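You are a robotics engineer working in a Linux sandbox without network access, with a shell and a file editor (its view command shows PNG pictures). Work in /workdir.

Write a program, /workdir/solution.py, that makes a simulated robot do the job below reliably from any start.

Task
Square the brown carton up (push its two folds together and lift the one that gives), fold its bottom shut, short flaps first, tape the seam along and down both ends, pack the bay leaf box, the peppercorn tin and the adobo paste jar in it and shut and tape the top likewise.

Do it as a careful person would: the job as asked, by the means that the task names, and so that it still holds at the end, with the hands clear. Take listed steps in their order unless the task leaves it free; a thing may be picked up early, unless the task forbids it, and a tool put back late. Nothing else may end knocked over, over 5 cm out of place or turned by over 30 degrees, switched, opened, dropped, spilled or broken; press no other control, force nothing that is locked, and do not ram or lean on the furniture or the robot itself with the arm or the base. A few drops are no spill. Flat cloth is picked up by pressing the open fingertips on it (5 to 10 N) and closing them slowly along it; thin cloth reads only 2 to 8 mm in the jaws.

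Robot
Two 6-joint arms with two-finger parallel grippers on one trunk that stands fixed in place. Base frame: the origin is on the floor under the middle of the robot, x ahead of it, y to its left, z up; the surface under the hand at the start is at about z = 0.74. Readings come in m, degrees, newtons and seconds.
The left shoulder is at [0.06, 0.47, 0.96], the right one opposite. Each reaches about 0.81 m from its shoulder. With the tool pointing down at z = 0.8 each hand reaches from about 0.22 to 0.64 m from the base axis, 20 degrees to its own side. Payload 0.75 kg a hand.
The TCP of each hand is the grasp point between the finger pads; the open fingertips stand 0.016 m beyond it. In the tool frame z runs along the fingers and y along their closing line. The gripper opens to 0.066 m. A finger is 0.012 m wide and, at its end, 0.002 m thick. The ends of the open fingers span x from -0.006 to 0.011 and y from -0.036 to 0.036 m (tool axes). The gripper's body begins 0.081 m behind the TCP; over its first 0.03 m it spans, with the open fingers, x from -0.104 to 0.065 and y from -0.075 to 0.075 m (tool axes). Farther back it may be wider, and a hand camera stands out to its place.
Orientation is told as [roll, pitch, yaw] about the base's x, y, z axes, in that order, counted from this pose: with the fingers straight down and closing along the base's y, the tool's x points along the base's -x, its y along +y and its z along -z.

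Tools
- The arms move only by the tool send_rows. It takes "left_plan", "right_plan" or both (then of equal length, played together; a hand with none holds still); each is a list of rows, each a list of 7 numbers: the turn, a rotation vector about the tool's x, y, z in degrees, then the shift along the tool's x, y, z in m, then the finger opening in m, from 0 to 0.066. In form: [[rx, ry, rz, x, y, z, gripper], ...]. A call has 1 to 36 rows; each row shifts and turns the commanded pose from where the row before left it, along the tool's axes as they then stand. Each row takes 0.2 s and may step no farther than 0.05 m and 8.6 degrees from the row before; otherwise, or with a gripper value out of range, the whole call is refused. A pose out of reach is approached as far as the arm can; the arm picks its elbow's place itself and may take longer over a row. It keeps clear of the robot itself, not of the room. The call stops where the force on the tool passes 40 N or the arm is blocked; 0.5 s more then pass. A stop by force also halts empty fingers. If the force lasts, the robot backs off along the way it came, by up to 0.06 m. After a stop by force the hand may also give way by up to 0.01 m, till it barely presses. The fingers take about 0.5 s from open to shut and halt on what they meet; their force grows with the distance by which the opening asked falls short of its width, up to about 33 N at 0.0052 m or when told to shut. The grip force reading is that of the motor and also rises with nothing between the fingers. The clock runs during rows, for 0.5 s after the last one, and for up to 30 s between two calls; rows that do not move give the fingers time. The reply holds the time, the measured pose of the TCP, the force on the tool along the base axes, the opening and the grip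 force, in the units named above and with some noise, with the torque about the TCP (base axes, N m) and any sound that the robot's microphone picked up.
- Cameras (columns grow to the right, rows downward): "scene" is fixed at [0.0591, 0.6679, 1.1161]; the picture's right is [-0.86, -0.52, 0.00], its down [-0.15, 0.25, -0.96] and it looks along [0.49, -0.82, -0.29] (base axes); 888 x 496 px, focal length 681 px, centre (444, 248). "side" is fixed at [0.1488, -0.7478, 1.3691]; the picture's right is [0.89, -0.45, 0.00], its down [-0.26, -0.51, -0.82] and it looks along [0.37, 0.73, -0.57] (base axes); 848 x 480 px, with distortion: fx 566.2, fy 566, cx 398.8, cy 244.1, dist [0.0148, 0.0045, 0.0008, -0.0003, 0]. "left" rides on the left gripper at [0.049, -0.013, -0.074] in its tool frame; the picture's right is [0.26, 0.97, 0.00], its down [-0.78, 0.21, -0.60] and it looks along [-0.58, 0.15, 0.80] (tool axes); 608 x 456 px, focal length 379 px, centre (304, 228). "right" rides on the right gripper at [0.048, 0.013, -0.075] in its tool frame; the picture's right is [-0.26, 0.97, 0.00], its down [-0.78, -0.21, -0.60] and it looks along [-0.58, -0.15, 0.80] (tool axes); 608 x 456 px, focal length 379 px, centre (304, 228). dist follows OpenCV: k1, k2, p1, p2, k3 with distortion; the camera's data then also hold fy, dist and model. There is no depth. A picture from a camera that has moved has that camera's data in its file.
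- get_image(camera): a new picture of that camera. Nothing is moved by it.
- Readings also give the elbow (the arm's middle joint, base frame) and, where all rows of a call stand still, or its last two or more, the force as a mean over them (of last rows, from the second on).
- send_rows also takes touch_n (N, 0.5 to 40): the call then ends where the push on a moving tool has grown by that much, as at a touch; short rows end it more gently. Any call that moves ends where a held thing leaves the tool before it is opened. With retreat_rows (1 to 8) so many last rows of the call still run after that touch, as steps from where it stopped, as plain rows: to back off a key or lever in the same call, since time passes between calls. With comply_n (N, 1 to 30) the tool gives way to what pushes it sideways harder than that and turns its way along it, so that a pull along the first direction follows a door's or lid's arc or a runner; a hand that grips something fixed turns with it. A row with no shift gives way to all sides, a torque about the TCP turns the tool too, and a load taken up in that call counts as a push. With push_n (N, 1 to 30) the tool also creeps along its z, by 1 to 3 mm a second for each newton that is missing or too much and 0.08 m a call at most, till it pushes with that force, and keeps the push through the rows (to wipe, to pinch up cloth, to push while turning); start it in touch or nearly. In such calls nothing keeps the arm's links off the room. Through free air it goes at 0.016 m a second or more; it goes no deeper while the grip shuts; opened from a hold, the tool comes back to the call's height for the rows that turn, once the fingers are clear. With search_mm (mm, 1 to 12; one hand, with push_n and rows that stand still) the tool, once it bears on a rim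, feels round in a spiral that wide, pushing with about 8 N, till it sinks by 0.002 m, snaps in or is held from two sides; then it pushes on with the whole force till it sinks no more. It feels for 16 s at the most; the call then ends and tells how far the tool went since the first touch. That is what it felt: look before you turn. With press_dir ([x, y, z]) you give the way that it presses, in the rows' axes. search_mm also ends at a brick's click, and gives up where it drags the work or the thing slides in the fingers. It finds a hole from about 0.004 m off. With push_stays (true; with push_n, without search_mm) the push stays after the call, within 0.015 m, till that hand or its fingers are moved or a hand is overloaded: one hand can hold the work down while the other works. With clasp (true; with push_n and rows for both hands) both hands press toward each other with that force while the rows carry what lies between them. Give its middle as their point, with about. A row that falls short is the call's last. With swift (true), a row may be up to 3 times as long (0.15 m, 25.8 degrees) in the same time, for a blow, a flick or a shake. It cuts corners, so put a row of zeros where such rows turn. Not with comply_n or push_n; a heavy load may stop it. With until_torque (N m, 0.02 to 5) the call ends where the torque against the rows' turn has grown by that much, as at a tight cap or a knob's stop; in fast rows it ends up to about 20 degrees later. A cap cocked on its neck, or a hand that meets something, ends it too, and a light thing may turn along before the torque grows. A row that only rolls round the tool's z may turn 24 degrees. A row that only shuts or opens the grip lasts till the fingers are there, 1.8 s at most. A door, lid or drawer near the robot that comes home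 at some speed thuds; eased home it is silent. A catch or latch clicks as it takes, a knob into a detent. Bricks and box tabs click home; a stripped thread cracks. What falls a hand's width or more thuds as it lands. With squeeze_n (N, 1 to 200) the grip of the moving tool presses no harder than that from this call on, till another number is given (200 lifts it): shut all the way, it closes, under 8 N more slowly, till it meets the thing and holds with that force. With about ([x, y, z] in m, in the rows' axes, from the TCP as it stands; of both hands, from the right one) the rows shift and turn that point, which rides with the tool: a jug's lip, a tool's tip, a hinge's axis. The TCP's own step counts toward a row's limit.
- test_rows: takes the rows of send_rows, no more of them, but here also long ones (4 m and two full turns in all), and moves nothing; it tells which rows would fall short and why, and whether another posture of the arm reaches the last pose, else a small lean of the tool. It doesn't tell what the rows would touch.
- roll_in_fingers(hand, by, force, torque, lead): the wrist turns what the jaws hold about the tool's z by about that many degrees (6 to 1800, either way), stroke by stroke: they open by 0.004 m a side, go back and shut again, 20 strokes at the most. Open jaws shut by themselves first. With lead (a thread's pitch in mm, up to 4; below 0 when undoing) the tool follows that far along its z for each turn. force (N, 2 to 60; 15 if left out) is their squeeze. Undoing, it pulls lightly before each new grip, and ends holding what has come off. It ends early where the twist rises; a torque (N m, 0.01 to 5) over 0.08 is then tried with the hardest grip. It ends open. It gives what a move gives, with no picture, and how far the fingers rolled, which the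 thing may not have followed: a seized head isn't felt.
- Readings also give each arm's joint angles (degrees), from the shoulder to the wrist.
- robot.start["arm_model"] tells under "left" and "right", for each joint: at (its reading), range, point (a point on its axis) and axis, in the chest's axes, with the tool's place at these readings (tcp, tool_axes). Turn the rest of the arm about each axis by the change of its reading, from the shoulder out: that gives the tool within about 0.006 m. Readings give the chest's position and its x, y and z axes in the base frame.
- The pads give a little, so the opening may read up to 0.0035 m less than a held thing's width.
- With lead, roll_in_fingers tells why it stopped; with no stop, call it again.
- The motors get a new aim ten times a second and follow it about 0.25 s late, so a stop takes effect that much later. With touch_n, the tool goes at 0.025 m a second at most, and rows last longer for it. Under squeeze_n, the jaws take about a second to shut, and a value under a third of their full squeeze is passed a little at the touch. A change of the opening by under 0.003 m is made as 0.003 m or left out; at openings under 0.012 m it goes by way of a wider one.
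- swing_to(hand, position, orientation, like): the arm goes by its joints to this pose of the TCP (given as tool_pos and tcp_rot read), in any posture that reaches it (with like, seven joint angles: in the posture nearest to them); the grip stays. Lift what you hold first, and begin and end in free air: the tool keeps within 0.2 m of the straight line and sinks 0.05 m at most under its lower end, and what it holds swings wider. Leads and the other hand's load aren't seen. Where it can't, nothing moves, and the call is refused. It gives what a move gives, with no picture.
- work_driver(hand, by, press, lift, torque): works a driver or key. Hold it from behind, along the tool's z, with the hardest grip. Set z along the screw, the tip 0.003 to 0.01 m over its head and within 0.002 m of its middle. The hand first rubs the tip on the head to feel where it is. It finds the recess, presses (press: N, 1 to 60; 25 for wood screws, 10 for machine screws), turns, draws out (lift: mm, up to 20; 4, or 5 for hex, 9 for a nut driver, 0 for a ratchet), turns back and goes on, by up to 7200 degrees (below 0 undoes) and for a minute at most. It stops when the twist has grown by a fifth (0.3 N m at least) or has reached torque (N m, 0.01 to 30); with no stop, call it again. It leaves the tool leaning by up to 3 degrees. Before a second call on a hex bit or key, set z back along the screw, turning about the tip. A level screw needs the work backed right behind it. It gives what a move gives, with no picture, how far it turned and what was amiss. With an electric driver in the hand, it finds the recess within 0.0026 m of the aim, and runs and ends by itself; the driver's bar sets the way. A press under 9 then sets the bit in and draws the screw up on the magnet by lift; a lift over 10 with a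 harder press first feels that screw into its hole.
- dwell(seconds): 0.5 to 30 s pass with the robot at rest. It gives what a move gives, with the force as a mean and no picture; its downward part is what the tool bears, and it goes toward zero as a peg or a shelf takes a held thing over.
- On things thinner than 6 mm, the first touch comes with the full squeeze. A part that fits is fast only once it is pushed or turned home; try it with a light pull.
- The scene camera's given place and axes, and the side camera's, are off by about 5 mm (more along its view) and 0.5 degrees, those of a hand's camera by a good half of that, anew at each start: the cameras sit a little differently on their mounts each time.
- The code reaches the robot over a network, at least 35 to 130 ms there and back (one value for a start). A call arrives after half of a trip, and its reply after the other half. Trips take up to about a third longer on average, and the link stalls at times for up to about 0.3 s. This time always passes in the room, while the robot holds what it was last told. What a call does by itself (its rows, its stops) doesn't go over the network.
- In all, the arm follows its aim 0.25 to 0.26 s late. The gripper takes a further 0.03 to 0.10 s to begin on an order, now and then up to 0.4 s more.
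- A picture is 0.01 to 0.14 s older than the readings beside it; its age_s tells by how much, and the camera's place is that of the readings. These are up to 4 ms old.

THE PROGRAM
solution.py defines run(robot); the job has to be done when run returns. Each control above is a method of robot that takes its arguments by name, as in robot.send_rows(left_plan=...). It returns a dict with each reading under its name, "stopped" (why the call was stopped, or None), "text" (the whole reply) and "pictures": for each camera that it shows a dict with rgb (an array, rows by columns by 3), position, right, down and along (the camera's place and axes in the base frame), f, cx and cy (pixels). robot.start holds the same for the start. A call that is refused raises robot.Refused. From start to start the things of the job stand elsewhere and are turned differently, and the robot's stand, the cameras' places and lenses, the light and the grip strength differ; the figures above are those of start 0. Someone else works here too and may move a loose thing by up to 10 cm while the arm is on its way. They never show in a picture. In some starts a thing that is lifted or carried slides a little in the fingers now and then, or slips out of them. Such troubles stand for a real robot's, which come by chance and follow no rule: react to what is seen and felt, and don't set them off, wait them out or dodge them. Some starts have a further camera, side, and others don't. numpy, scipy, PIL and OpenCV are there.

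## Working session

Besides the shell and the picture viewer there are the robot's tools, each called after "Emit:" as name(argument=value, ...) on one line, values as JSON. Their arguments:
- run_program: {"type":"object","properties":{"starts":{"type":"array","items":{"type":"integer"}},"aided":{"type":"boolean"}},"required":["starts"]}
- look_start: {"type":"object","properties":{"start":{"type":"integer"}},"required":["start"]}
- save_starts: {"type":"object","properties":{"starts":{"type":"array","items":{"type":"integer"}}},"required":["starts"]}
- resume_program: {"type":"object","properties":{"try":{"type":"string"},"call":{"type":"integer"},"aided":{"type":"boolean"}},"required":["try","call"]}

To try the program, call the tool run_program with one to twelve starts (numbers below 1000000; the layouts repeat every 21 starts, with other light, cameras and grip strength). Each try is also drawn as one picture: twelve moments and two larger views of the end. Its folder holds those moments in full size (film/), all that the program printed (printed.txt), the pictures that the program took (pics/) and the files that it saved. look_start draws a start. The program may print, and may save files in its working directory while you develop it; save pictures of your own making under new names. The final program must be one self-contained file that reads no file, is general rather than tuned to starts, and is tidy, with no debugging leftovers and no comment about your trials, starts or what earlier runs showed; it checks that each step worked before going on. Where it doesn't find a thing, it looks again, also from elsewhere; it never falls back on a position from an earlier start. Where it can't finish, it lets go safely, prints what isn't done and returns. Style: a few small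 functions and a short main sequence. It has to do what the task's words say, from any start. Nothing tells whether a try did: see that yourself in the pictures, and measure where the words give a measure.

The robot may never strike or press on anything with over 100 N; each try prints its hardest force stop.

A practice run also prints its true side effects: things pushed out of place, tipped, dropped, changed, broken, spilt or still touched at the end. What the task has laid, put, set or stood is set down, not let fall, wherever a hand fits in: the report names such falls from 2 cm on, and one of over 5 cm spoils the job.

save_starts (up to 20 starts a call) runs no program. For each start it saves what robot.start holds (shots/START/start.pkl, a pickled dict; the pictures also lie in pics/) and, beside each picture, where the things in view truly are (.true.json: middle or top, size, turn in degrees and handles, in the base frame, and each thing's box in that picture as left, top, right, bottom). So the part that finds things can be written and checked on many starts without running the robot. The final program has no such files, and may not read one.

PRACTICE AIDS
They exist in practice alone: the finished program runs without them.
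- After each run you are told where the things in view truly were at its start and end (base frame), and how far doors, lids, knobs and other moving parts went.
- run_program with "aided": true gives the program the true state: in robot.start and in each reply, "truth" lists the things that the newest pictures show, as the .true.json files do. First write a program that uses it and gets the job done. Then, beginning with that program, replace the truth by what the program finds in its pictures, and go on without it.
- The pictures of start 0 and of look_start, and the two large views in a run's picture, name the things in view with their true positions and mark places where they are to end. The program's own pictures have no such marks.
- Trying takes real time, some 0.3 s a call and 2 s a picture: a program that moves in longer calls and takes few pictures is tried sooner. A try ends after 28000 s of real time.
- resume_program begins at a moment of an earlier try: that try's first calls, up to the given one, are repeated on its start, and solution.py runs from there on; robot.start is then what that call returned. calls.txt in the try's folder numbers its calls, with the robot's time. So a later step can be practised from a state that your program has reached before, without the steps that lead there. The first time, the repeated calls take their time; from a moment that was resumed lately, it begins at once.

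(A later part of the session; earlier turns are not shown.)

Emit:
run_program(starts=[433,434,435,436,437,438,439,440], aided=true)

```text
start 433: the program ran to its end; ended at 728 s after 444 calls; force stops 0; side effects: parcel gun is still touched; picture: runs/078_start433/film.png
truly, at the start (base frame, m): brown carton middle [0.495, -0.145, 0.742], turned -90.0 degrees; bay leaf box middle [0.533, 0.188, 0.762], turned -1.0 degrees; brown carton inside top [0.45, -0.145, 0.818], turned -90.0 degrees; peppercorn tin middle [0.526, 0.108, 0.764], turned -5.0 degrees; adobo paste jar middle [0.519, 0.028, 0.764], turned -5.0 degrees; brown carton front bottom flap middle [0.406, -0.145, 0.742], turned to 0.0 degrees (shut 90.0, open 0.0); brown carton back bottom flap middle [0.406, -0.295, 0.751], turned to 0.0 degrees (shut 90.0, open 0.0); brown carton left bottom flap middle [0.41, -0.11, 0.748], turned to 0.0 degrees (shut 90.0, open 0.0); brown carton back wall middle [0.495, -0.295, 0.751], turned to 178.0 degrees (shut 90.0, open 0.0); brown carton right bottom flap middle [0.41, -0.33, 0.744], turned to -0.0 degrees (shut 90.0, open 0.0); brown carton left wall middle [0.495, -0.11, 0.748], turned to 2.0 degrees (shut 90.0, open 0.0); brown carton right wall middle [0.495, -0.33, 0.744], turned to 2.0 degrees (shut 90.0, open 0.0); brown carton front top flap middle [0.584, -0.145, 0.742], turned to 0.0 degrees (shut 90.0, open 0.0); brown carton back top flap middle [0.584, -0.295, 0.751], turned to 0.0 degrees (shut 90.0, open 0.0); brown carton left top flap middle [0.58, -0.11, 0.748], turned to 0.0 degrees (shut 90.0, open 0.0); brown carton right top flap middle [0.58, -0.33, 0.744], turned to -0.0 degrees (shut 90.0, open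 0.0)
truly, at the end (base frame, m): brown carton middle [0.328, -0.167, 0.866], turned -99.0 degrees; bay leaf box middle [0.535, 0.191, 0.762], turned -1.0 degrees; brown carton inside top [0.404, -0.179, 0.911], turned -99.0 degrees; peppercorn tin middle [0.527, 0.111, 0.764], turned -5.0 degrees; adobo paste jar middle [0.521, 0.033, 0.764], turned -4.0 degrees; brown carton left bottom flap middle [0.421, -0.068, 0.951], turned to 0.1 degrees (shut 90.0, open 0.0); brown carton front bottom flap middle [0.328, -0.167, 0.955], turned to 0.0 degrees (shut 90.0, open 0.0); brown carton left wall middle [0.421, -0.068, 0.866], turned to 90.4 degrees (shut 90.0, open 0.0); brown carton back bottom flap middle [0.481, -0.189, 0.955], turned to 0.0 degrees (shut 90.0, open 0.0); red tape gun middle [0.26, -0.558, 0.745], turned -146.0 degrees; brown carton right bottom flap middle [0.388, -0.289, 0.951], turned to -0.1 degrees (shut 90.0, open 0.0); brown carton back wall middle [0.481, -0.189, 0.866], turned to 89.6 degrees (shut 90.0, open 0.0)
truly, parts that move: brown carton front bottom flap turns from 90 (shut) to 0 (open) degrees: 0 at the start, 0 to 0 on the way, 0 at the end; brown carton back bottom flap turns from 90 (shut) to 0 (open) degrees: 0 at the start, 0 to 0 on the way, 0 at the end; brown carton left bottom flap turns from 90 (shut) to 0 (open) degrees: 0 at the start, 0 to 0.1 on the way, 0.1 at the end; brown carton back wall turns from 90 (shut) to 0 (open) degrees: 178 at the start, 45 to 178 on the way, 89.6 at the end; brown carton right bottom flap turns from 90 (shut) to 0 (open) degrees: -0 at the start, -0.1 to -0 on the way, -0.1 at the end; brown carton left wall turns from 90 (shut) to 0 (open) degrees: 2 at the start, 2 to 135 on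 the way, 90.4 at the end; brown carton right wall turns from 90 (shut) to 0 (open) degrees: 2 at the start, 2 to 135 on the way, 90.4 at the end; brown carton front top flap turns from 90 (shut) to 0 (open) degrees: 0 at the start, 0 to 0.6 on the way, 0.4 at the end
Stopped, as the right hand cannot reach [ 0.304 -0.665  1.156]. Not done: s; s; s; s; s; s; s; s; s; s; s; s; s; s; s
Not cleared away, as the right hand cannot reach [ 0.304 -0.665  1.156]
Not cleared away, as the tape gun was not found
Not cleared away, as the right hand cannot reach [ 0.301 -0.663  1.156]

start 434: the program ran to its end; ended at 1301 s after 803 calls; force stops 0; side effects: none; picture: runs/078_start434/film.png
truly, at the start (base frame, m): brown carton middle [0.414, -0.201, 0.742], turned -69.0 degrees; bay leaf box middle [0.304, 0.048, 0.762], turned 105.0 degrees; brown carton inside top [0.372, -0.217, 0.818], turned -69.0 degrees; peppercorn tin middle [0.382, 0.063, 0.764], turned 101.0 degrees; adobo paste jar middle [0.461, 0.078, 0.764], turned 101.0 degrees; brown carton back wall middle [0.468, -0.341, 0.751], turned to 178.0 degrees (shut 90.0, open 0.0); brown carton back bottom flap middle [0.385, -0.373, 0.751], turned to 0.0 degrees (shut 90.0, open 0.0); brown carton right wall middle [0.48, -0.374, 0.744], turned to 2.0 degrees (shut 90.0, open 0.0); brown carton right bottom flap middle [0.401, -0.404, 0.744], turned to -0.0 degrees (shut 90.0, open 0.0); brown carton back top flap middle [0.551, -0.309, 0.751], turned to 0.0 degrees (shut 90.0, open 0.0); brown carton right top flap middle [0.56, -0.343, 0.744], turned to -0.0 degrees (shut 90.0, open 0.0); pink tray middle [0.382, 0.063, 0.747], turned 101.0 degrees; brown carton front bottom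 flap middle [0.331, -0.233, 0.742], turned to 0.0 degrees (shut 90.0, open 0.0); brown carton left wall middle [0.401, -0.168, 0.748], turned to 2.0 degrees (shut 90.0, open 0.0); brown carton left bottom flap middle [0.322, -0.199, 0.748], turned to 0.0 degrees (shut 90.0, open 0.0); brown carton front top flap middle [0.497, -0.169, 0.742], turned to 0.0 degrees (shut 90.0, open 0.0)
truly, at the end (base frame, m): brown carton middle [0.333, -0.17, 0.866], turned -96.0 degrees; bay leaf box middle [0.304, 0.048, 0.762], turned 105.0 degrees; brown carton inside top [0.409, -0.179, 0.911], turned -96.0 degrees; peppercorn tin middle [0.382, 0.063, 0.764], turned 101.0 degrees; adobo paste jar middle [0.461, 0.079, 0.764], turned 101.0 degrees; brown carton right bottom flap middle [0.397, -0.291, 0.951], turned to -0.1 degrees (shut 90.0, open 0.0); brown carton left bottom flap middle [0.422, -0.068, 0.951], turned to 0.1 degrees (shut 90.0, open 0.0); brown carton front bottom flap middle [0.333, -0.17, 0.955], turned to -0.0 degrees (shut 90.0, open 0.0); brown carton back bottom flap middle [0.485, -0.189, 0.955], turned to 0.1 degrees (shut 90.0, open 0.0); brown carton right wall middle [0.397, -0.291, 0.866], turned to 89.5 degrees (shut 90.0, open 0.0); brown carton left wall middle [0.422, -0.068, 0.866], turned to 89.5 degrees (shut 90.0, open 0.0); brown carton back wall middle [0.485, -0.189, 0.866], turned to 90.5 degrees (shut 90.0, open 0.0); brown carton right top flap middle [0.397, -0.29, 0.782], turned to 0.9 degrees (shut 90.0, open 0.0); brown carton left top flap middle [0.421, -0.069, 0.782], turned to 1.4 degrees (shut 90.0, open 0.0); brown carton front top flap middle [0.333, -0.17, 0.778], turned to 0.6 degrees (shut 90.0, open 0.0); brown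 carton back top flap middle [0.485, -0.189, 0.778], turned to 0.9 degrees (shut 90.0, open 0.0)
truly, parts that move: brown carton back wall turns from 90 (shut) to 0 (open) degrees: 178 at the start, 45 to 178 on the way, 90.5 at the end; brown carton back bottom flap turns from 90 (shut) to 0 (open) degrees: 0 at the start, 0 to 0.1 on the way, 0.1 at the end; brown carton right wall turns from 90 (shut) to 0 (open) degrees: 2 at the start, 2 to 135 on the way, 89.5 at the end; brown carton right bottom flap turns from 90 (shut) to 0 (open) degrees: -0 at the start, -0.1 to -0 on the way, -0.1 at the end; brown carton back top flap turns from 90 (shut) to 0 (open) degrees: 0 at the start, 0 to 0.9 on the way, 0.9 at the end; brown carton right top flap turns from 90 (shut) to 0 (open) degrees: -0 at the start, -0 to 1.4 on the way, 0.9 at the end; brown carton front bottom flap turns from 90 (shut) to 0 (open) degrees: 0 at the start, 0 to 0 on the way, -0 at the end; brown carton left wall turns from 90 (shut) to 0 (open) degrees: 2 at the start, 2 to 135 on the way, 89.5 at the end
The carton is packed, and taped below and above.

start 435: the program ran to its end; ended at 648 s after 387 calls; force stops 0; side effects: parcel gun on the floor; picture: runs/078_start435/film.png
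truly, at the start (base frame, m): brown carton middle [0.464, -0.248, 0.742], turned -87.0 degrees; bay leaf box middle [0.511, 0.006, 0.762], turned -178.0 degrees; brown carton inside top [0.42, -0.25, 0.818], turned -87.0 degrees; peppercorn tin middle [0.515, 0.086, 0.764], turned 178.0 degrees; adobo paste jar middle [0.518, 0.166, 0.764], turned 178.0 degrees; brown carton back bottom flap middle [0.383, -0.402, 0.751], turned to 0.0 degrees (shut 90.0, open 0.0); brown carton front bottom flap middle [0.376, -0.252, 0.742], turned to 0.0 degrees (shut 90.0, open 0.0); brown carton left bottom flap middle [0.378, -0.217, 0.748], turned to 0.0 degrees (shut 90.0, open 0.0); brown carton back wall middle [0.472, -0.397, 0.751], turned to 178.0 degrees (shut 90.0, open 0.0); brown carton right bottom flap middle [0.389, -0.437, 0.744], turned to -0.0 degrees (shut 90.0, open 0.0); brown carton left wall middle [0.462, -0.213, 0.748], turned to 2.0 degrees (shut 90.0, open 0.0); brown carton right wall middle [0.474, -0.433, 0.744], turned to 2.0 degrees (shut 90.0, open 0.0); brown carton back top flap middle [0.561, -0.393, 0.751], turned to 0.0 degrees (shut 90.0, open 0.0); brown carton front top flap middle [0.553, -0.243, 0.742], turned to 0.0 degrees (shut 90.0, open 0.0); brown carton left top flap middle [0.547, -0.208, 0.748], turned to 0.0 degrees (shut 90.0, open 0.0); brown carton right top flap middle [0.559, -0.428, 0.744], turned to -0.0 degrees (shut 90.0, open 0.0)
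truly, at the end (base frame, m): brown carton middle [0.334, -0.105, 0.871], turned -103.0 degrees; bay leaf box middle [0.513, 0.012, 0.762], turned 179.0 degrees; brown carton inside top [0.408, -0.125, 0.916], turned -103.0 degrees; peppercorn tin middle [0.516, 0.09, 0.764], turned 177.0 degrees; adobo paste jar middle [0.519, 0.169, 0.764], turned 177.0 degrees; brown carton left bottom flap middle [0.432, -0.024, 0.961], turned to 0.0 degrees (shut 90.0, open 0.0); brown carton front bottom flap middle [0.333, -0.109, 0.96], turned to 0.0 degrees (shut 90.0, open 0.0); brown carton back bottom flap middle [0.479, -0.155, 0.96], turned to 0.0 degrees (shut 90.0, open 0.0); brown carton left wall middle [0.434, -0.02, 0.877], turned to 85.8 degrees (shut 90.0, open 0.0); brown carton right bottom flap middle [0.38, -0.241, 0.951], turned to -0.0 degrees (shut 90.0, open 0.0)
truly, parts that move: brown carton back bottom flap turns from 90 (shut) to 0 (open) degrees: 0 at the start, 0 to 0 on the way, 0 at the end; brown carton front bottom flap turns from 90 (shut) to 0 (open) degrees: 0 at the start, 0 to 0 on the way, 0 at the end; brown carton left bottom flap turns from 90 (shut) to 0 (open) degrees: 0 at the start, 0 to 0 on the way, 0 at the end; brown carton back wall turns from 90 (shut) to 0 (open) degrees: 178 at the start, 45 to 178 on the way, 94.2 at the end; brown carton right bottom flap turns from 90 (shut) to 0 (open) degrees: -0 at the start, -0 to -0 on the way, -0 at the end; brown carton left wall turns from 90 (shut) to 0 (open) degrees: 2 at the start, 2 to 135 on the way, 85.8 at the end; brown carton right wall turns from 90 (shut) to 0 (open) degrees: 2 at the start, 2 to 135 on the way, 85.8 at the end; brown carton back top flap turns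 from 90 (shut) to 0 (open) degrees: 0 at the start, 0 to 1.9 on the way, 1.1 at the end
Stopped, as the right hand cannot reach [ 0.022 -0.497  1.152]. Not done: s; s; s; s; s; s; s; s; s; s; s; s; s; s; s; s; s; s; s
Not cleared away, as the right hand cannot reach [ 0.022 -0.497  1.152]
Not cleared away, as the right hand cannot reach [ 0.022 -0.497  1.152]
Not cleared away, as the right hand cannot reach [ 0.022 -0.497  1.152]

start 436: the program ran to its end; ended at 974 s after 628 calls; force stops 0; side effects: none; picture: runs/078_start436/film.png
truly, at the start (base frame, m): brown carton middle [0.332, -0.168, 0.742], turned -100.0 degrees; bay leaf box middle [0.492, 0.084, 0.762], turned -115.0 degrees; brown carton inside top [0.288, -0.16, 0.818], turned -100.0 degrees; peppercorn tin middle [0.422, 0.122, 0.764], turned -119.0 degrees; adobo paste jar middle [0.352, 0.161, 0.764], turned -119.0 degrees; brown carton left wall middle [0.338, -0.133, 0.748], turned to 2.0 degrees (shut 90.0, open 0.0); brown carton front top flap middle [0.419, -0.183, 0.742], turned to 0.0 degrees (shut 90.0, open 0.0); brown carton left top flap middle [0.421, -0.148, 0.748], turned to 0.0 degrees (shut 90.0, open 0.0); brown carton back wall middle [0.305, -0.315, 0.751], turned to 178.0 degrees (shut 90.0, open 0.0); brown carton back top flap middle [0.393, -0.331, 0.751], turned to 0.0 degrees (shut 90.0, open 0.0); brown carton left bottom flap middle [0.254, -0.118, 0.748], turned to 0.0 degrees (shut 90.0, open 0.0); brown carton front bottom flap middle [0.244, -0.152, 0.742], turned to 0.0 degrees (shut 90.0, open 0.0); pink tray middle [0.422, 0.122, 0.747], turned -119.0 degrees; brown carton right wall middle [0.299, -0.35, 0.744], turned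 to 2.0 degrees (shut 90.0, open 0.0); brown carton back bottom flap middle [0.218, -0.3, 0.751], turned to 0.0 degrees (shut 90.0, open 0.0); brown carton right top flap middle [0.383, -0.365, 0.744], turned to -0.0 degrees (shut 90.0, open 0.0)
truly, at the end (base frame, m): brown carton middle [0.31, -0.173, 0.866], turned -98.0 degrees; bay leaf box middle [0.492, 0.084, 0.762], turned -115.0 degrees; brown carton inside top [0.386, -0.184, 0.911], turned -98.0 degrees; peppercorn tin middle [0.422, 0.122, 0.764], turned -119.0 degrees; adobo paste jar middle [0.352, 0.161, 0.764], turned -119.0 degrees; brown carton right bottom flap middle [0.371, -0.294, 0.951], turned to -0.1 degrees (shut 90.0, open 0.0); brown carton left bottom flap middle [0.402, -0.073, 0.951], turned to 0.1 degrees (shut 90.0, open 0.0); brown carton front bottom flap middle [0.311, -0.173, 0.955], turned to 0.2 degrees (shut 90.0, open 0.0); brown carton back bottom flap middle [0.463, -0.193, 0.955], turned to -0.0 degrees (shut 90.0, open 0.0); brown carton right wall middle [0.371, -0.294, 0.866], turned to 90.5 degrees (shut 90.0, open 0.0); brown carton left wall middle [0.402, -0.072, 0.866], turned to 90.5 degrees (shut 90.0, open 0.0); brown carton back wall middle [0.463, -0.193, 0.866], turned to 89.5 degrees (shut 90.0, open 0.0); brown carton right top flap middle [0.371, -0.294, 0.782], turned to 0.6 degrees (shut 90.0, open 0.0); brown carton left top flap middle [0.402, -0.073, 0.782], turned to 1.3 degrees (shut 90.0, open 0.0); brown carton front top flap middle [0.31, -0.173, 0.778], turned to 0.0 degrees (shut 90.0, open 0.0); brown carton back top flap middle [0.462, -0.193, 0.778], turned to 1.2 degrees (shut 90.0, open 0.0)
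truly, parts that move: brown carton left wall turns from 90 (shut) to 0 (open) degrees: 2 at the start, 2 to 135 on the way, 90.5 at the end; brown carton front top flap turns from 90 (shut) to 0 (open) degrees: 0 at the start, 0 to 1.3 on the way, 0 at the end; brown carton left top flap turns from 90 (shut) to 0 (open) degrees: 0 at the start, 0 to 1.6 on the way, 1.3 at the end; brown carton back wall turns from 90 (shut) to 0 (open) degrees: 178 at the start, 45 to 178 on the way, 89.5 at the end; brown carton back top flap turns from 90 (shut) to 0 (open) degrees: 0 at the start, 0 to 2.3 on the way, 1.2 at the end; brown carton left bottom flap turns from 90 (shut) to 0 (open) degrees: 0 at the start, 0 to 0.1 on the way, 0.1 at the end; brown carton front bottom flap turns from 90 (shut) to 0 (open) degrees: 0 at the start, 0 to 0.2 on the way, 0.2 at the end; brown carton right wall turns from 90 (shut) to 0 (open) degrees: 2 at the start, 2 to 135 on the way, 90.5 at the end
The carton is packed, and taped below and above.

start 437: the program ran to its end; ended at 1113 s after 681 calls; force stops 0; side effects: none; picture: runs/078_start437/film.png
truly, at the start (base frame, m): brown carton middle [0.327, -0.218, 0.742], turned -91.0 degrees; bay leaf box middle [0.367, 0.028, 0.762], turned -171.0 degrees; brown carton inside top [0.283, -0.217, 0.818], turned -91.0 degrees; peppercorn tin middle [0.36, 0.108, 0.764], turned -175.0 degrees; adobo paste jar middle [0.353, 0.187, 0.764], turned -175.0 degrees; brown carton back top flap middle [0.413, -0.37, 0.751], turned to 0.0 degrees (shut 90.0, open 0.0); brown carton right top flap middle [0.408, -0.405, 0.744], turned to -0.0 degrees (shut 90.0, open 0.0); brown carton back wall middle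 [0.324, -0.368, 0.751], turned to 178.0 degrees (shut 90.0, open 0.0); brown carton right wall middle [0.323, -0.403, 0.744], turned to 2.0 degrees (shut 90.0, open 0.0); leaflet middle [0.652, -0.249, 0.873], turned -88.0 degrees; pink tray middle [0.36, 0.108, 0.747], turned -175.0 degrees; brown carton front top flap middle [0.416, -0.22, 0.742], turned to 0.0 degrees (shut 90.0, open 0.0); red tape gun middle [0.346, -0.595, 0.769], turned 15.0 degrees; brown carton left top flap middle [0.413, -0.185, 0.748], turned to 0.0 degrees (shut 90.0, open 0.0); brown carton back bottom flap middle [0.235, -0.366, 0.751], turned to 0.0 degrees (shut 90.0, open 0.0); brown carton right bottom flap middle [0.238, -0.401, 0.744], turned to -0.0 degrees (shut 90.0, open 0.0)
truly, at the end (base frame, m): brown carton middle [0.335, -0.173, 0.866], turned -99.0 degrees; bay leaf box middle [0.367, 0.028, 0.762], turned -171.0 degrees; brown carton inside top [0.411, -0.184, 0.911], turned -99.0 degrees; peppercorn tin middle [0.36, 0.108, 0.764], turned -175.0 degrees; adobo paste jar middle [0.353, 0.188, 0.764], turned -175.0 degrees; brown carton right bottom flap middle [0.394, -0.293, 0.951], turned to -0.1 degrees (shut 90.0, open 0.0); brown carton left bottom flap middle [0.428, -0.072, 0.951], turned to 0.1 degrees (shut 90.0, open 0.0); brown carton front bottom flap middle [0.335, -0.173, 0.955], turned to -0.0 degrees (shut 90.0, open 0.0); brown carton back bottom flap middle [0.487, -0.193, 0.955], turned to 0.1 degrees (shut 90.0, open 0.0); brown carton right wall middle [0.394, -0.293, 0.866], turned to 91.1 degrees (shut 90.0, open 0.0); brown carton left wall middle [0.428, -0.072, 0.866], turned to 91.1 degrees (shut 90.0, open 0.0); brown carton back wall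 middle [0.487, -0.193, 0.866], turned to 88.9 degrees (shut 90.0, open 0.0); brown carton right top flap middle [0.394, -0.293, 0.782], turned to 1.2 degrees (shut 90.0, open 0.0); brown carton left top flap middle [0.428, -0.073, 0.782], turned to 1.2 degrees (shut 90.0, open 0.0); brown carton front top flap middle [0.335, -0.173, 0.778], turned to 0.2 degrees (shut 90.0, open 0.0); pink tray middle [0.36, 0.108, 0.747], turned -175.0 degrees
truly, parts that move: brown carton back top flap turns from 90 (shut) to 0 (open) degrees: 0 at the start, 0 to 2.5 on the way, 1.5 at the end; brown carton right top flap turns from 90 (shut) to 0 (open) degrees: -0 at the start, -0 to 1.2 on the way, 1.2 at the end; brown carton back wall turns from 90 (shut) to 0 (open) degrees: 178 at the start, 45 to 178 on the way, 88.9 at the end; brown carton right wall turns from 90 (shut) to 0 (open) degrees: 2 at the start, 2 to 135 on the way, 91.1 at the end; brown carton front top flap turns from 90 (shut) to 0 (open) degrees: 0 at the start, 0 to 0.7 on the way, 0.2 at the end; brown carton left top flap turns from 90 (shut) to 0 (open) degrees: 0 at the start, 0 to 1.5 on the way, 1.2 at the end; brown carton back bottom flap turns from 90 (shut) to 0 (open) degrees: 0 at the start, 0 to 0.1 on the way, 0.1 at the end; brown carton right bottom flap turns from 90 (shut) to 0 (open) degrees: -0 at the start, -0.1 to -0 on the way, -0.1 at the end
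The carton is packed, and taped below and above.

start 438: the program ran to its end; ended at 1031 s after 623 calls; force stops 0; side effects: none; picture: runs/078_start438/film.png
truly, at the start (base frame, m): brown carton middle [0.445, -0.097, 0.742], turned -80.0 degrees; bay leaf box middle [0.356, 0.173, 0.762], turned 80.0 degrees; brown carton inside top [0.401, -0.105, 0.818], turned -80.0 degrees; peppercorn tin middle [0.433, 0.153, 0.764], turned 76.0 degrees; adobo paste jar middle [0.511, 0.134, 0.764], turned 76.0 degrees; pink tray middle [0.433, 0.153, 0.747], turned 76.0 degrees; brown carton left bottom flap middle [0.355, -0.078, 0.748], turned to 0.0 degrees (shut 90.0, open 0.0); brown carton front bottom flap middle [0.357, -0.113, 0.742], turned to 0.0 degrees (shut 90.0, open 0.0); brown carton left wall middle [0.438, -0.063, 0.748], turned to 2.0 degrees (shut 90.0, open 0.0); brown carton back bottom flap middle [0.384, -0.26, 0.751], turned to 0.0 degrees (shut 90.0, open 0.0); brown carton back wall middle [0.472, -0.245, 0.751], turned to 178.0 degrees (shut 90.0, open 0.0); brown carton right bottom flap middle [0.394, -0.294, 0.744], turned to -0.0 degrees (shut 90.0, open 0.0); brown carton left top flap middle [0.522, -0.047, 0.748], turned to 0.0 degrees (shut 90.0, open 0.0); brown carton front top flap middle [0.532, -0.081, 0.742], turned to 0.0 degrees (shut 90.0, open 0.0); brown carton right wall middle [0.478, -0.279, 0.744], turned to 2.0 degrees (shut 90.0, open 0.0); brown carton back top flap middle [0.559, -0.229, 0.751], turned to 0.0 degrees (shut 90.0, open 0.0)
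truly, at the end (base frame, m): brown carton middle [0.33, -0.175, 0.866], turned -98.0 degrees; bay leaf box middle [0.356, 0.173, 0.762], turned 80.0 degrees; brown carton inside top [0.406, -0.186, 0.911], turned -98.0 degrees; peppercorn tin middle [0.433, 0.153, 0.764], turned 76.0 degrees; adobo paste jar middle [0.511, 0.134, 0.764], turned 76.0 degrees; brown carton right bottom flap middle [0.39, -0.296, 0.951], turned to -0.0 degrees (shut 90.0, open 0.0); brown carton left bottom flap middle [0.422, -0.075, 0.951], turned to -0.0 degrees (shut 90.0, open 0.0); brown carton front bottom flap middle [0.33, -0.175, 0.955], turned to 0.0 degrees (shut 90.0, open 0.0); brown carton back bottom flap middle [0.482, -0.195, 0.955], turned to 0.0 degrees (shut 90.0, open 0.0); brown carton right wall middle [0.39, -0.296, 0.866], turned to 90.7 degrees (shut 90.0, open 0.0); brown carton left wall middle [0.422, -0.075, 0.866], turned to 90.7 degrees (shut 90.0, open 0.0); brown carton back wall middle [0.482, -0.195, 0.866], turned to 89.3 degrees (shut 90.0, open 0.0); brown carton right top flap middle [0.39, -0.296, 0.782], turned to 0.5 degrees (shut 90.0, open 0.0); brown carton left top flap middle [0.422, -0.075, 0.782], turned to 0.4 degrees (shut 90.0, open 0.0); brown carton front top flap middle [0.33, -0.175, 0.778], turned to -0.2 degrees (shut 90.0, open 0.0); brown carton back top flap middle [0.481, -0.195, 0.778], turned to 1.1 degrees (shut 90.0, open 0.0)
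truly, parts that move: brown carton left bottom flap turns from 90 (shut) to 0 (open) degrees: 0 at the start, 0 to 0 on the way, -0 at the end; brown carton front bottom flap turns from 90 (shut) to 0 (open) degrees: 0 at the start, 0 to 0.1 on the way, 0 at the end; brown carton left wall turns from 90 (shut) to 0 (open) degrees: 2 at the start, 2 to 135 on the way, 90.7 at the end; brown carton back bottom flap turns from 90 (shut) to 0 (open) degrees: 0 at the start, 0 to 0 on the way, 0 at the end; brown carton back wall turns from 90 (shut) to 0 (open) degrees: 178 at the start, 45 to 178 on the way, 89.3 at the end; brown carton right bottom flap turns from 90 (shut) to 0 (open) degrees: -0 at the start, -0 to -0 on the way, -0 at the end; brown carton left top flap turns from 90 (shut) to 0 (open) degrees: 0 at the start, 0 to 0.4 on the way, 0.4 at the end; brown carton front top flap turns from 90 (shut) to 0 (open) degrees: 0 at the start, -0.3 to 0 on the way, -0.2 at the end
The carton is packed, and taped below and above.

start 439: the program ran to its end; ended at 1044 s after 632 calls; force stops 0; side effects: none; picture: runs/078_start439/film.png
truly, at the start (base frame, m): bay leaf box middle [0.67, 0.122, 0.762], turned -72.0 degrees; brown carton inside top [0.396, -0.239, 0.818], turned -81.0 degrees; peppercorn tin middle [0.593, 0.102, 0.764], turned -76.0 degrees; adobo paste jar middle [0.515, 0.083, 0.764], turned -76.0 degrees; brown carton back bottom flap middle [0.377, -0.394, 0.751], turned to 0.0 degrees (shut 90.0, open 0.0); brown carton back wall middle [0.464, -0.38, 0.751], turned to 178.0 degrees (shut 90.0, open 0.0); brown carton front bottom flap middle [0.352, -0.246, 0.742], turned to 0.0 degrees (shut 90.0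, open 0.0); brown carton left bottom flap middle [0.35, -0.211, 0.748], turned to 0.0 degrees (shut 90.0, open 0.0); brown carton left wall middle [0.434, -0.197, 0.748], turned to 2.0 degrees (shut 90.0, open 0.0); brown carton right bottom flap middle [0.386, -0.428, 0.744], turned to -0.0 degrees (shut 90.0, open 0.0); brown carton right wall middle [0.47, -0.415, 0.744], turned to 2.0 degrees (shut 90.0, open 0.0); brown carton back top flap middle [0.552, -0.365, 0.751], turned to 0.0 degrees (shut 90.0, open 0.0); brown carton front top flap middle [0.527, -0.217, 0.742], turned to 0.0 degrees (shut 90.0, open 0.0); brown carton left top flap middle [0.518, -0.183, 0.748], turned to 0.0 degrees (shut 90.0, open 0.0); brown carton right top flap middle [0.554, -0.401, 0.744], turned to -0.0 degrees (shut 90.0, open 0.0); red tape gun middle [0.502, -0.632, 0.769], turned 7.0 degrees
truly, at the end (base frame, m): brown carton middle [0.329, -0.17, 0.866], turned -98.0 degrees; bay leaf box middle [0.671, 0.122, 0.762], turned -72.0 degrees; brown carton inside top [0.405, -0.18, 0.911], turned -98.0 degrees; peppercorn tin middle [0.593, 0.103, 0.764], turned -76.0 degrees; adobo paste jar middle [0.515, 0.083, 0.764], turned -76.0 degrees; brown carton right bottom flap middle [0.391, -0.29, 0.951], turned to -0.0 degrees (shut 90.0, open 0.0); brown carton left bottom flap middle [0.42, -0.069, 0.951], turned to 0.0 degrees (shut 90.0, open 0.0); brown carton front bottom flap middle [0.329, -0.17, 0.955], turned to 0.1 degrees (shut 90.0, open 0.0); brown carton back bottom flap middle [0.482, -0.189, 0.955], turned to 0.0 degrees (shut 90.0, open 0.0); brown carton right wall middle [0.391, -0.29, 0.866], turned to 90.4 degrees (shut 90.0, open 0.0); brown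 carton left wall middle [0.42, -0.069, 0.866], turned to 90.4 degrees (shut 90.0, open 0.0); brown carton back wall middle [0.482, -0.189, 0.866], turned to 89.6 degrees (shut 90.0, open 0.0); brown carton right top flap middle [0.391, -0.29, 0.782], turned to 0.6 degrees (shut 90.0, open 0.0); brown carton left top flap middle [0.42, -0.07, 0.782], turned to 1.4 degrees (shut 90.0, open 0.0); brown carton front top flap middle [0.329, -0.17, 0.778], turned to 0.0 degrees (shut 90.0, open 0.0); brown carton back top flap middle [0.481, -0.189, 0.778], turned to 1.3 degrees (shut 90.0, open 0.0)
truly, parts that move: brown carton back bottom flap turns from 90 (shut) to 0 (open) degrees: 0 at the start, 0 to 0 on the way, 0 at the end; brown carton back wall turns from 90 (shut) to 0 (open) degrees: 178 at the start, 45 to 178 on the way, 89.6 at the end; brown carton front bottom flap turns from 90 (shut) to 0 (open) degrees: 0 at the start, 0 to 0.1 on the way, 0.1 at the end; brown carton left bottom flap turns from 90 (shut) to 0 (open) degrees: 0 at the start, 0 to 0 on the way, 0 at the end; brown carton left wall turns from 90 (shut) to 0 (open) degrees: 2 at the start, 2 to 135 on the way, 90.4 at the end; brown carton right bottom flap turns from 90 (shut) to 0 (open) degrees: -0 at the start, -0 to -0 on the way, -0 at the end; brown carton right wall turns from 90 (shut) to 0 (open) degrees: 2 at the start, 2 to 135 on the way, 90.4 at the end; brown carton back top flap turns from 90 (shut) to 0 (open) degrees: 0 at the start, -0.3 to 2 on the way, 1.3 at the end
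The carton is packed, and taped below and above.

start 440: the program ran to its end; ended at 1012 s after 634 calls; force stops 1, the hardest at 40 N; side effects: none; picture: runs/078_start440/film.png
truly, at the start (base frame, m): brown carton middle [0.453, -0.116, 0.742], turned -71.0 degrees; bay leaf box middle [0.645, 0.181, 0.762], turned -82.0 degrees; brown carton inside top [0.411, -0.131, 0.818], turned -71.0 degrees; peppercorn tin middle [0.566, 0.176, 0.764], turned -86.0 degrees; adobo paste jar middle [0.486, 0.17, 0.764], turned -86.0 degrees; brown carton left bottom flap middle [0.361, -0.111, 0.748], turned to 0.0 degrees (shut 90.0, open 0.0); brown carton front bottom flap middle [0.369, -0.145, 0.742], turned to 0.0 degrees (shut 90.0, open 0.0); brown carton left wall middle [0.442, -0.083, 0.748], turned to 2.0 degrees (shut 90.0, open 0.0); pink tray middle [0.566, 0.176, 0.747], turned -86.0 degrees; brown carton back bottom flap middle [0.417, -0.287, 0.751], turned to 0.0 degrees (shut 90.0, open 0.0); brown carton left top flap middle [0.522, -0.056, 0.748], turned to 0.0 degrees (shut 90.0, open 0.0); brown carton front top flap middle [0.537, -0.088, 0.742], turned to 0.0 degrees (shut 90.0, open 0.0); brown carton back wall middle [0.501, -0.258, 0.751], turned to 178.0 degrees (shut 90.0, open 0.0); brown carton right bottom flap middle [0.432, -0.319, 0.744], turned to -0.0 degrees (shut 90.0, open 0.0); brown carton right wall middle [0.513, -0.292, 0.744], turned to 2.0 degrees (shut 90.0, open 0.0); brown carton back top flap middle [0.585, -0.23, 0.751], turned to 0.0 degrees (shut 90.0, open 0.0)
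truly, at the end (base frame, m): brown carton middle [0.319, -0.174, 0.866], turned -97.0 degrees; bay leaf box middle [0.645, 0.181, 0.762], turned -82.0 degrees; brown carton inside top [0.395, -0.184, 0.911], turned -97.0 degrees; peppercorn tin middle [0.566, 0.176, 0.764], turned -86.0 degrees; adobo paste jar middle [0.486, 0.17, 0.764], turned -86.0 degrees; brown carton right bottom flap middle [0.381, -0.295, 0.951], turned to -0.0 degrees (shut 90.0, open 0.0); brown carton left bottom flap middle [0.41, -0.073, 0.951], turned to 0.0 degrees (shut 90.0, open 0.0); brown carton front bottom flap middle [0.319, -0.174, 0.955], turned to 0.0 degrees (shut 90.0, open 0.0); brown carton back bottom flap middle [0.472, -0.194, 0.955], turned to 0.0 degrees (shut 90.0, open 0.0); brown carton right wall middle [0.381, -0.295, 0.866], turned to 89.8 degrees (shut 90.0, open 0.0); brown carton left wall middle [0.41, -0.073, 0.866], turned to 89.8 degrees (shut 90.0, open 0.0); brown carton back wall middle [0.472, -0.194, 0.866], turned to 90.2 degrees (shut 90.0, open 0.0); brown carton right top flap middle [0.381, -0.295, 0.782], turned to 0.6 degrees (shut 90.0, open 0.0); brown carton left top flap middle [0.41, -0.074, 0.782], turned to 0.4 degrees (shut 90.0, open 0.0); brown carton front top flap middle [0.319, -0.174, 0.778], turned to -0.4 degrees (shut 90.0, open 0.0); brown carton back top flap middle [0.471, -0.194, 0.778], turned to 1.1 degrees (shut 90.0, open 0.0)
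truly, parts that move: brown carton left bottom flap turns from 90 (shut) to 0 (open) degrees: 0 at the start, 0 to 0 on the way, 0 at the end; brown carton front bottom flap turns from 90 (shut) to 0 (open) degrees: 0 at the start, 0 to 0 on the way, 0 at the end; brown carton left wall turns from 90 (shut) to 0 (open) degrees: 2 at the start, 2 to 135 on the way, 89.8 at the end; brown carton back bottom flap turns from 90 (shut) to 0 (open) degrees: 0 at the start, 0 to 0 on the way, 0 at the end; brown carton left top flap turns from 90 (shut) to 0 (open) degrees: 0 at the start, 0 to 0.4 on the way, 0.4 at the end; brown carton front top flap turns from 90 (shut) to 0 (open) degrees: 0 at the start, -0.6 to 0 on the way, -0.4 at the end; brown carton back wall turns from 90 (shut) to 0 (open) degrees: 178 at the start, 45 to 178 on the way, 90.2 at the end; brown carton right bottom flap turns from 90 (shut) to 0 (open) degrees: -0 at the start, -0 to -0 on the way, -0 at the end
The carton is packed, and taped below and above.
```

```bash
cd /workdir && for d in runs/078_*; do echo "== ${d##*start}"; grep -E "DROP|STATE|TROUBLE" $d/log.txt | sed -e 's/; the commanded pose is now the measured one//; s/ rim.*//; s/ *STATE //; s/ *DROP/\nD/; s/\[0\./[./; s/, -0\./ -./; s/, 0\./ ./; s/\.0 / /' | grep -v "^fell" | awk '{k=$1 $2} !(p==k && $1=="lie"){print} {p=k}' | sed 's/^parked.*/OK/' | cut -c1-150 | tr '\n' ';' | sed 's/;;D/\nD/g' | grep -v "^D lean None;.*lie 0.*OK" | cut -c1-420; echo; done
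```

```text
== 433
lie 0 [.506 -.545 .769] 0 0 
D lean 0;TROUBLE the tape gun was heard to fall;lie 1 [.338 -.574 .768] 138 174 ;lie 0 [.435 -.648 .769] 0 0 ;OK;lie 0 [.439 -.645 .769] -1 0 
D lean 8;TROUBLE the tape gun was heard to fall;lie 2 [.352 -.663 .789] 84 90 ;lie 0 [.474 -.685 .769] 66 0 ;OK;lie 0 [.445 -.648 .769] 0 0 
D lean None;lie 0 [.26 -.557 .745] -145 65 ;notfound [.26 -.557 .745] -145 65 ;TROUBLE the tape gun was not found @ ['withdraw', 'find_lying', 'search', 'search'];lie 1 [.26 -.558 .745] -145 65 ;notfound [.26 -.558 .745] -145 65 ;TROUBLE the tape gun was not found @ ['withdraw', 'find_lying', 'search', 'search'];TROUBLE the right hand cannot reach [ 0.304 -0.665  1.156] @ ['withdraw', 'move', 'steps', 'solve'];TROUBL

== 434
lie 0 [.408 -.549 .769] 16 0 
D lean 0;TROUBLE the tape gun was heard to fall;lie 0 [.401 -.608 .769] 100 0 ;OK;lie 0 [.419 -.686 .769] 15 0 
D lean 3;TROUBLE the tape gun was heard to fall;lie 2 [.35 -.46 .789] 70 90 ;lie 0 [.454 -.502 .769] 55 0 ;OK;lie 0 [.406 -.694 .769] 15 0 ;TROUBLE stopped in row 11 (right hand): the held thing left the tool @ ['<lambda>', 'drop', 'fetch_gun', 'take_gun', 'move'];lie 0 [.424 -.713 .769] -3 0 
D lean 0;TROUBLE the tape gun was heard to fall;lie 0 [.298 -.625 .767] 109 176 ;lie 1 [.298 -.625 .767] 109 176 ;lie 0 [.407 -.703 .769] 14 0 ;TROUBLE stopped in row 3 (right hand): the held thing left the tool @ ['back', 'lay_gun', 'lay_gun_down', 'go', 'move'];lie 2 [.329 -.693 .789] 26 90 ;lie 0 [.373 -.808 .769] 6 0 ;OK;lie 0 [.409 -.693 .769] 15 0 
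D lean 8;TROUBLE the tape gun was heard to fall;lie 1 [.353 -.471 .767] 101 176 ;TROUBLE stopped in row 6 (right hand): the held thing left the tool @ ['withdraw', 'find_lying', 'turn_gun_over', 'go', 'move'];lie 1 [.348 -.481 .767] 103 176 ;lie 0 [.405 -.7 .769] 14 0 ;OK;lie 0 [.408 -.696 .769] 15 0 
D lean -3;TROUBLE the tape gun was heard to fall;lie 2 [.391 -.555 .789] 102 90 ;lie 0 [.525 -.55 .769] 85 0 ;TROUBLE stopped in row 11 (right hand): the held thing left the tool @ ['back', 'fetch_gun', 'take_gun', 'move'];lie 0 [.536 -.54 .769] 65 0 ;OK;

== 435
lie 0 [.549 -.639 .769] 4 0 
D lean 0;TROUBLE the tape gun was heard to fall;lie 0 [.531 -.566 .769] 93 0 ;OK;lie 0 [.446 -.656 .769] 3 0 
D lean 8;TROUBLE the tape gun was heard to fall;notfound [.393 -.426, 1.094] -171 84 old;TROUBLE the tape gun was not found @ ['withdraw', 'find_lying', 'search', 'search'];notfound [.393 -.426, 1.094] -171 84 old;TROUBLE the tape gun was not found @ ['withdraw', 'find_lying', 'search', 'search'];lie 1 [.393 -.426, 1.094] -171 84 old;notfound [.393 -.426, 1.094] -171 84 old;TROUBLE the tape gun was not found @ ['with

== 436
lie 0 [.331 -.596 .769] 9 0 
D lean 0;TROUBLE the tape gun was heard to fall;lie 0 [.473 -.494 .769] 80 0 ;OK;lie 0 [.325 -.666 .769] 8 0 
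D lean 3;TROUBLE the tape gun was heard to fall;lie 3 [.402 -.653 .769] 50 0 ;lie 0 [.402 -.653 .769] 50 0 ;OK;lie 0 [.327 -.664 .769] 8 0 
D lean 0;TROUBLE the tape gun was heard to fall;lie 0 [.45 -.502 .769] 71 0 ;OK;lie 0 [.327 -.664 .769] 8 0 
D lean 8;TROUBLE the tape gun was heard to fall;lie 0 [.273 -.702 .767] 99 175 ;lie 1 [.272 -.703 .767] 99 176 ;lie 0 [.328 -.669 .769] 8 0 ;OK;lie 0 [.329 -.666 .769] 8 0 
D lean -3;TROUBLE the tape gun was heard to fall;lie 1 [.291 -.492 .767] 109 176 ;lie 0 [.321 -.668 .769] 8 0 ;OK;

== 437
lie 0 [.346 -.595 .769] 15 0 
D lean 0;TROUBLE the tape gun was heard to fall;lie 0 [.394 -.549 .769] 81 0 ;OK;lie 0 [.34 -.682 .769] 14 0 
D lean 8;TROUBLE the tape gun was heard to fall;lie 1 [.365 -.468 .767] 106 176 ;lie 0 [.344 -.69 .769] 13 0 ;OK;lie 0 [.342 -.683 .769] 14 0 
D lean 0;TROUBLE the tape gun was heard to fall;lie 2 [.407 -.645 .789] 65 90 ;lie 1 [.268 -.616 .767] 103 176 ;lie 0 [.342 -.691 .769] 12 0 ;OK;lie 0 [.345 -.682 .769] 14 0 
D lean 3;TROUBLE the tape gun was heard to fall;lie 0 [.495 -.52 .769] 72 0 ;OK;lie 0 [.347 -.682 .769] 14 0 
D lean 0;TROUBLE the tape gun was heard to fall;lie 0 [.399 -.598 .769] 86 0 ;OK;

== 438
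lie 0 [.466 -.513 .769] -11 0 
D lean 0;TROUBLE the tape gun was heard to fall;lie 2 [.355 -.544 .789] 81 90 ;lie 0 [.481 -.571 .769] 63 0 ;OK;lie 0 [.434 -.664 .769] -11 0 
D lean 3;TROUBLE the tape gun was heard to fall;lie 2 [.353 -.617 .789] 97 90 ;lie 0 [.482 -.619 .769] 74 0 ;OK;lie 0 [.435 -.664 .769] -11 0 
D lean 0;TROUBLE the tape gun was heard to fall;lie 0 [.451 -.494 .769] 50 0 ;OK;lie 0 [.434 -.664 .769] -11 0 
D lean 8;TROUBLE the tape gun was heard to fall;lie 1 [.311 -.574 .767] 118 176 ;lie 0 [.438 -.667 .769] -10 0 ;OK;lie 0 [.437 -.667 .769] -11 0 
D lean -3;TROUBLE the tape gun was heard to fall;lie 0 [.426 -.513 .769] 51 0 ;OK;

== 439
lie 0 [.502 -.632 .769] 7 0 
D lean 0;TROUBLE the tape gun was heard to fall;lie 0 [.45 -.528 .769] 46 0 ;TROUBLE stopped in row 5 (right hand): the held thing left the tool @ ['back', 'fetch_gun', 'take_gun', 'move'];lie 0 [.448 -.528 .769] 46 0 ;OK;lie 0 [.445 -.654 .769] 6 0 
D lean 8;TROUBLE the tape gun was heard to fall;lie 2 [.411 -.555 .789] 79 90 ;lie 0 [.524 -.58 .769] 57 0 ;OK;lie 0 [.45 -.653 .769] 7 0 
D lean 0;TROUBLE the tape gun was heard to fall;lie 3 [.515 -.619 .769] 103 0 ;lie 0 [.515 -.619 .769] 103 0 ;OK;lie 0 [.444 -.654 .769] 6 0 
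D lean 3;TROUBLE the tape gun was heard to fall;lie 1 [.338 -.629 .767] 91 174 ;lie 0 [.441 -.658 .769] 7 0 ;OK;lie 0 [.446 -.655 .769] 6 0 
D lean 0;TROUBLE the tape gun was heard to fall;lie 0 [.389 -.516 .769] 17 0 ;OK;

== 440
TROUBLE stopped in row 2 (left hand): the force on the tool passed its limit at 40 N (the readings are from after the stop) @ ['square_up', 'square', ;lie 0 [.555 -.591 .769] -19 0 
D lean 0;TROUBLE the tape gun was heard to fall;lie 3 [.39 -.629 .769] 56 0 ;lie 0 [.39 -.629 .769] 56 0 ;OK;lie 0 [.431 -.671 .769] -19 0 
D lean 3;TROUBLE the tape gun was heard to fall;lie 0 [.44 -.581 .769] 98 0 ;OK;lie 0 [.441 -.672 .769] -20 0 
D lean 0;TROUBLE the tape gun was heard to fall;lie 0 [.361 -.74 .769] -8 0 ;OK;lie 0 [.435 -.669 .769] -20 0 
D lean 8;TROUBLE the tape gun was heard to fall;lie 1 [.353 -.489 .767] 100 176 ;lie 0 [.43 -.67 .769] -19 0 ;OK;lie 0 [.435 -.672 .769] -20 0 
D lean -3;TROUBLE the tape gun was heard to fall;lie 0 [.459 -.496 .769] 66 0 ;OK;
```

```bash
cd /workdir && for d in runs/078_*; do grep -E "DROP|STATE" $d/log.txt | grep -B1 -A3 "lean None" | grep -v "DROP\|fell" | sed 's/ *STATE lie//' | awk '{k=$0} !(p==k){printf "%s;", $0} {p=k}' | cut -c1-150; echo; done; grep -B9 -A14 "TROUBLE stopped in row 2 (left" runs/078_start440/log.txt | sed -e 's/ b [-0-9/]* t [-0-9/]* / /' | cut -c1-170
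```

```text
 0 [0.445, -0.648, 0.769] 0.0 0 ; 0 [0.26, -0.557, 0.745] -145.0 65 ;   STATE notfound [0.26, -0.557, 0.745] -145.0 65 ;

 0 [0.419, -0.686, 0.769] 15.0 0 ; 2 [0.339, -0.679, 0.789] 11.0 90 ;


 0 [0.325, -0.666, 0.769] 8.0 0 ; 0 [0.312, -0.731, 0.769] 19.0 0 ;

 0 [0.342, -0.683, 0.769] 14.0 0 ; 2 [0.238, -0.693, 0.784] 6.0 90 ;

 0 [0.434, -0.664, 0.769] -11.0 0 ; 0 [0.333, -0.724, 0.769] -8.0 0 ;

 0 [0.45, -0.653, 0.769] 7.0 0 ; 0 [0.375, -0.713, 0.769] -9.0 0 ;

 0 [0.431, -0.671, 0.769] -19.0 0 ; 1 [0.367, -0.517, 0.767] 48.0 174 old; 1 [0.367, -0.517, 0.767] 48.0 174 ;

    site [ 0.561 -0.606] -20 cost 0.2 {} 
CHECKPOINT plan 46 t=83
      saw flat carton [ 0.488 -0.192] -71.4 err [10 -6] -0.4  share 0.80 views 2 h 0.013 px 148380
    site [ 0.4  -0.11] -95 cost 1.5 {7: 1.5} present 3.1
    site [ 0.376 -0.113] -71 cost 0.0 {} 
[57] slid t=100 l:e1/2/0 F4/-1/1 o66 r:e3/-8/-0 F0/-5/8 o66 w 2.0 386/-112/742 -79/0
      saw flat carton [ 0.407 -0.188] -78.9 err [ 9 -5] 0.1  share 0.77 views 2 h 0.013 px 137086
    site [ 0.4  -0.11] -79 cost 0.7 {} present 0.7
    call 69 stopped in row 2 (left hand): the force on the tool passed its limit at 40 N (the readings are from after the stop); the commanded pose is now the measured on
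TROUBLE stopped in row 2 (left hand): the force on the tool passed its limit at 40 N (the readings are from after the stop); the commanded pose is now the measured one @ 
      saw carton [ 0.393 -0.114] -78.8 err [-6 69] -0.1   w 2.0 | lyi/-79/88.2/0/4/4/1 0.96 86.9k | lyi/-79/88.1/0/4/4/0 0.95 86.9k | lyi/-79/88.1/0/5/4/0 0.95 86.9k
      saw flat carton [ 0.408 -0.187] -78.2 err [10 -3] 0.8  share 0.74 views 2 h 0.013 px 152723
    site [ 0.4  -0.11] -78 cost 0.7 {} present 0.7
    meet -0.3
[89] probe table -0.9 span 372.3 shrink 4.0 t=146 l:e1/-3/6 F-7/19/12 o0 r:e-4/-2/-2 F2/-15/-5 o66 w 17.1 382/-109/742 -79/0
[90] arc t=148 l:e1/-3/6 F-7/15/9 o0 r:e0/-4/-1 F2/-10/-4 o66 w 30.1 384/-109/743 -79/0
[91] arc t=152 l:e1/-3/6 F5/-4/-5 o0 r:e1/-1/6 F-5/-8/12 o66 w 86.8 384/-109/745 -79/2
[92] press t=153 l:e1/-3/6 F5/-4/-4 o0 r:e2/-1/7 F-5/-7/25 o66 w 86.8 384/-109/744 -79/1
[95] over t=166 l:e-0/-1/2 F4/-4/-4 o0 r:e9/-1/14 F-3/-7/21 o66 w 135.0 388/-101/742 -79/0
[97] free t=172 l:e-1/-1/2 F3/-2/-2 o0 r:e-3/0/-1 F1/2/-5 o66 w 90.1 379/-106/742 -78/0
      saw carton [ 0.388 -0.107] -78.1 err [ 9 -2] -0.0   w 90.1 | lyi/-78/-0.6/2/0/2/-0 0.81 113.3k | lyi/-78/-0.6/2/0/2/-1 0.81 113.3k | lyi/-78/-0.6/2/0/2/-0 0.81 113.
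CHECKPOINT square 100 t=175
[107] clasp 232 t=186 l:e3/1/1 F-10/20/7 o0 r:e4/-3/-1 F8/-12/0 o54 w 88.9 380/-106/742 -79/0
[108] clasp 232 t=187 l:e1/0/-2 F4/3/-10 o0 r:e4/-4/-0 F10/-9/-7 o54 w 91.3 380/-113/771 -78/1
```

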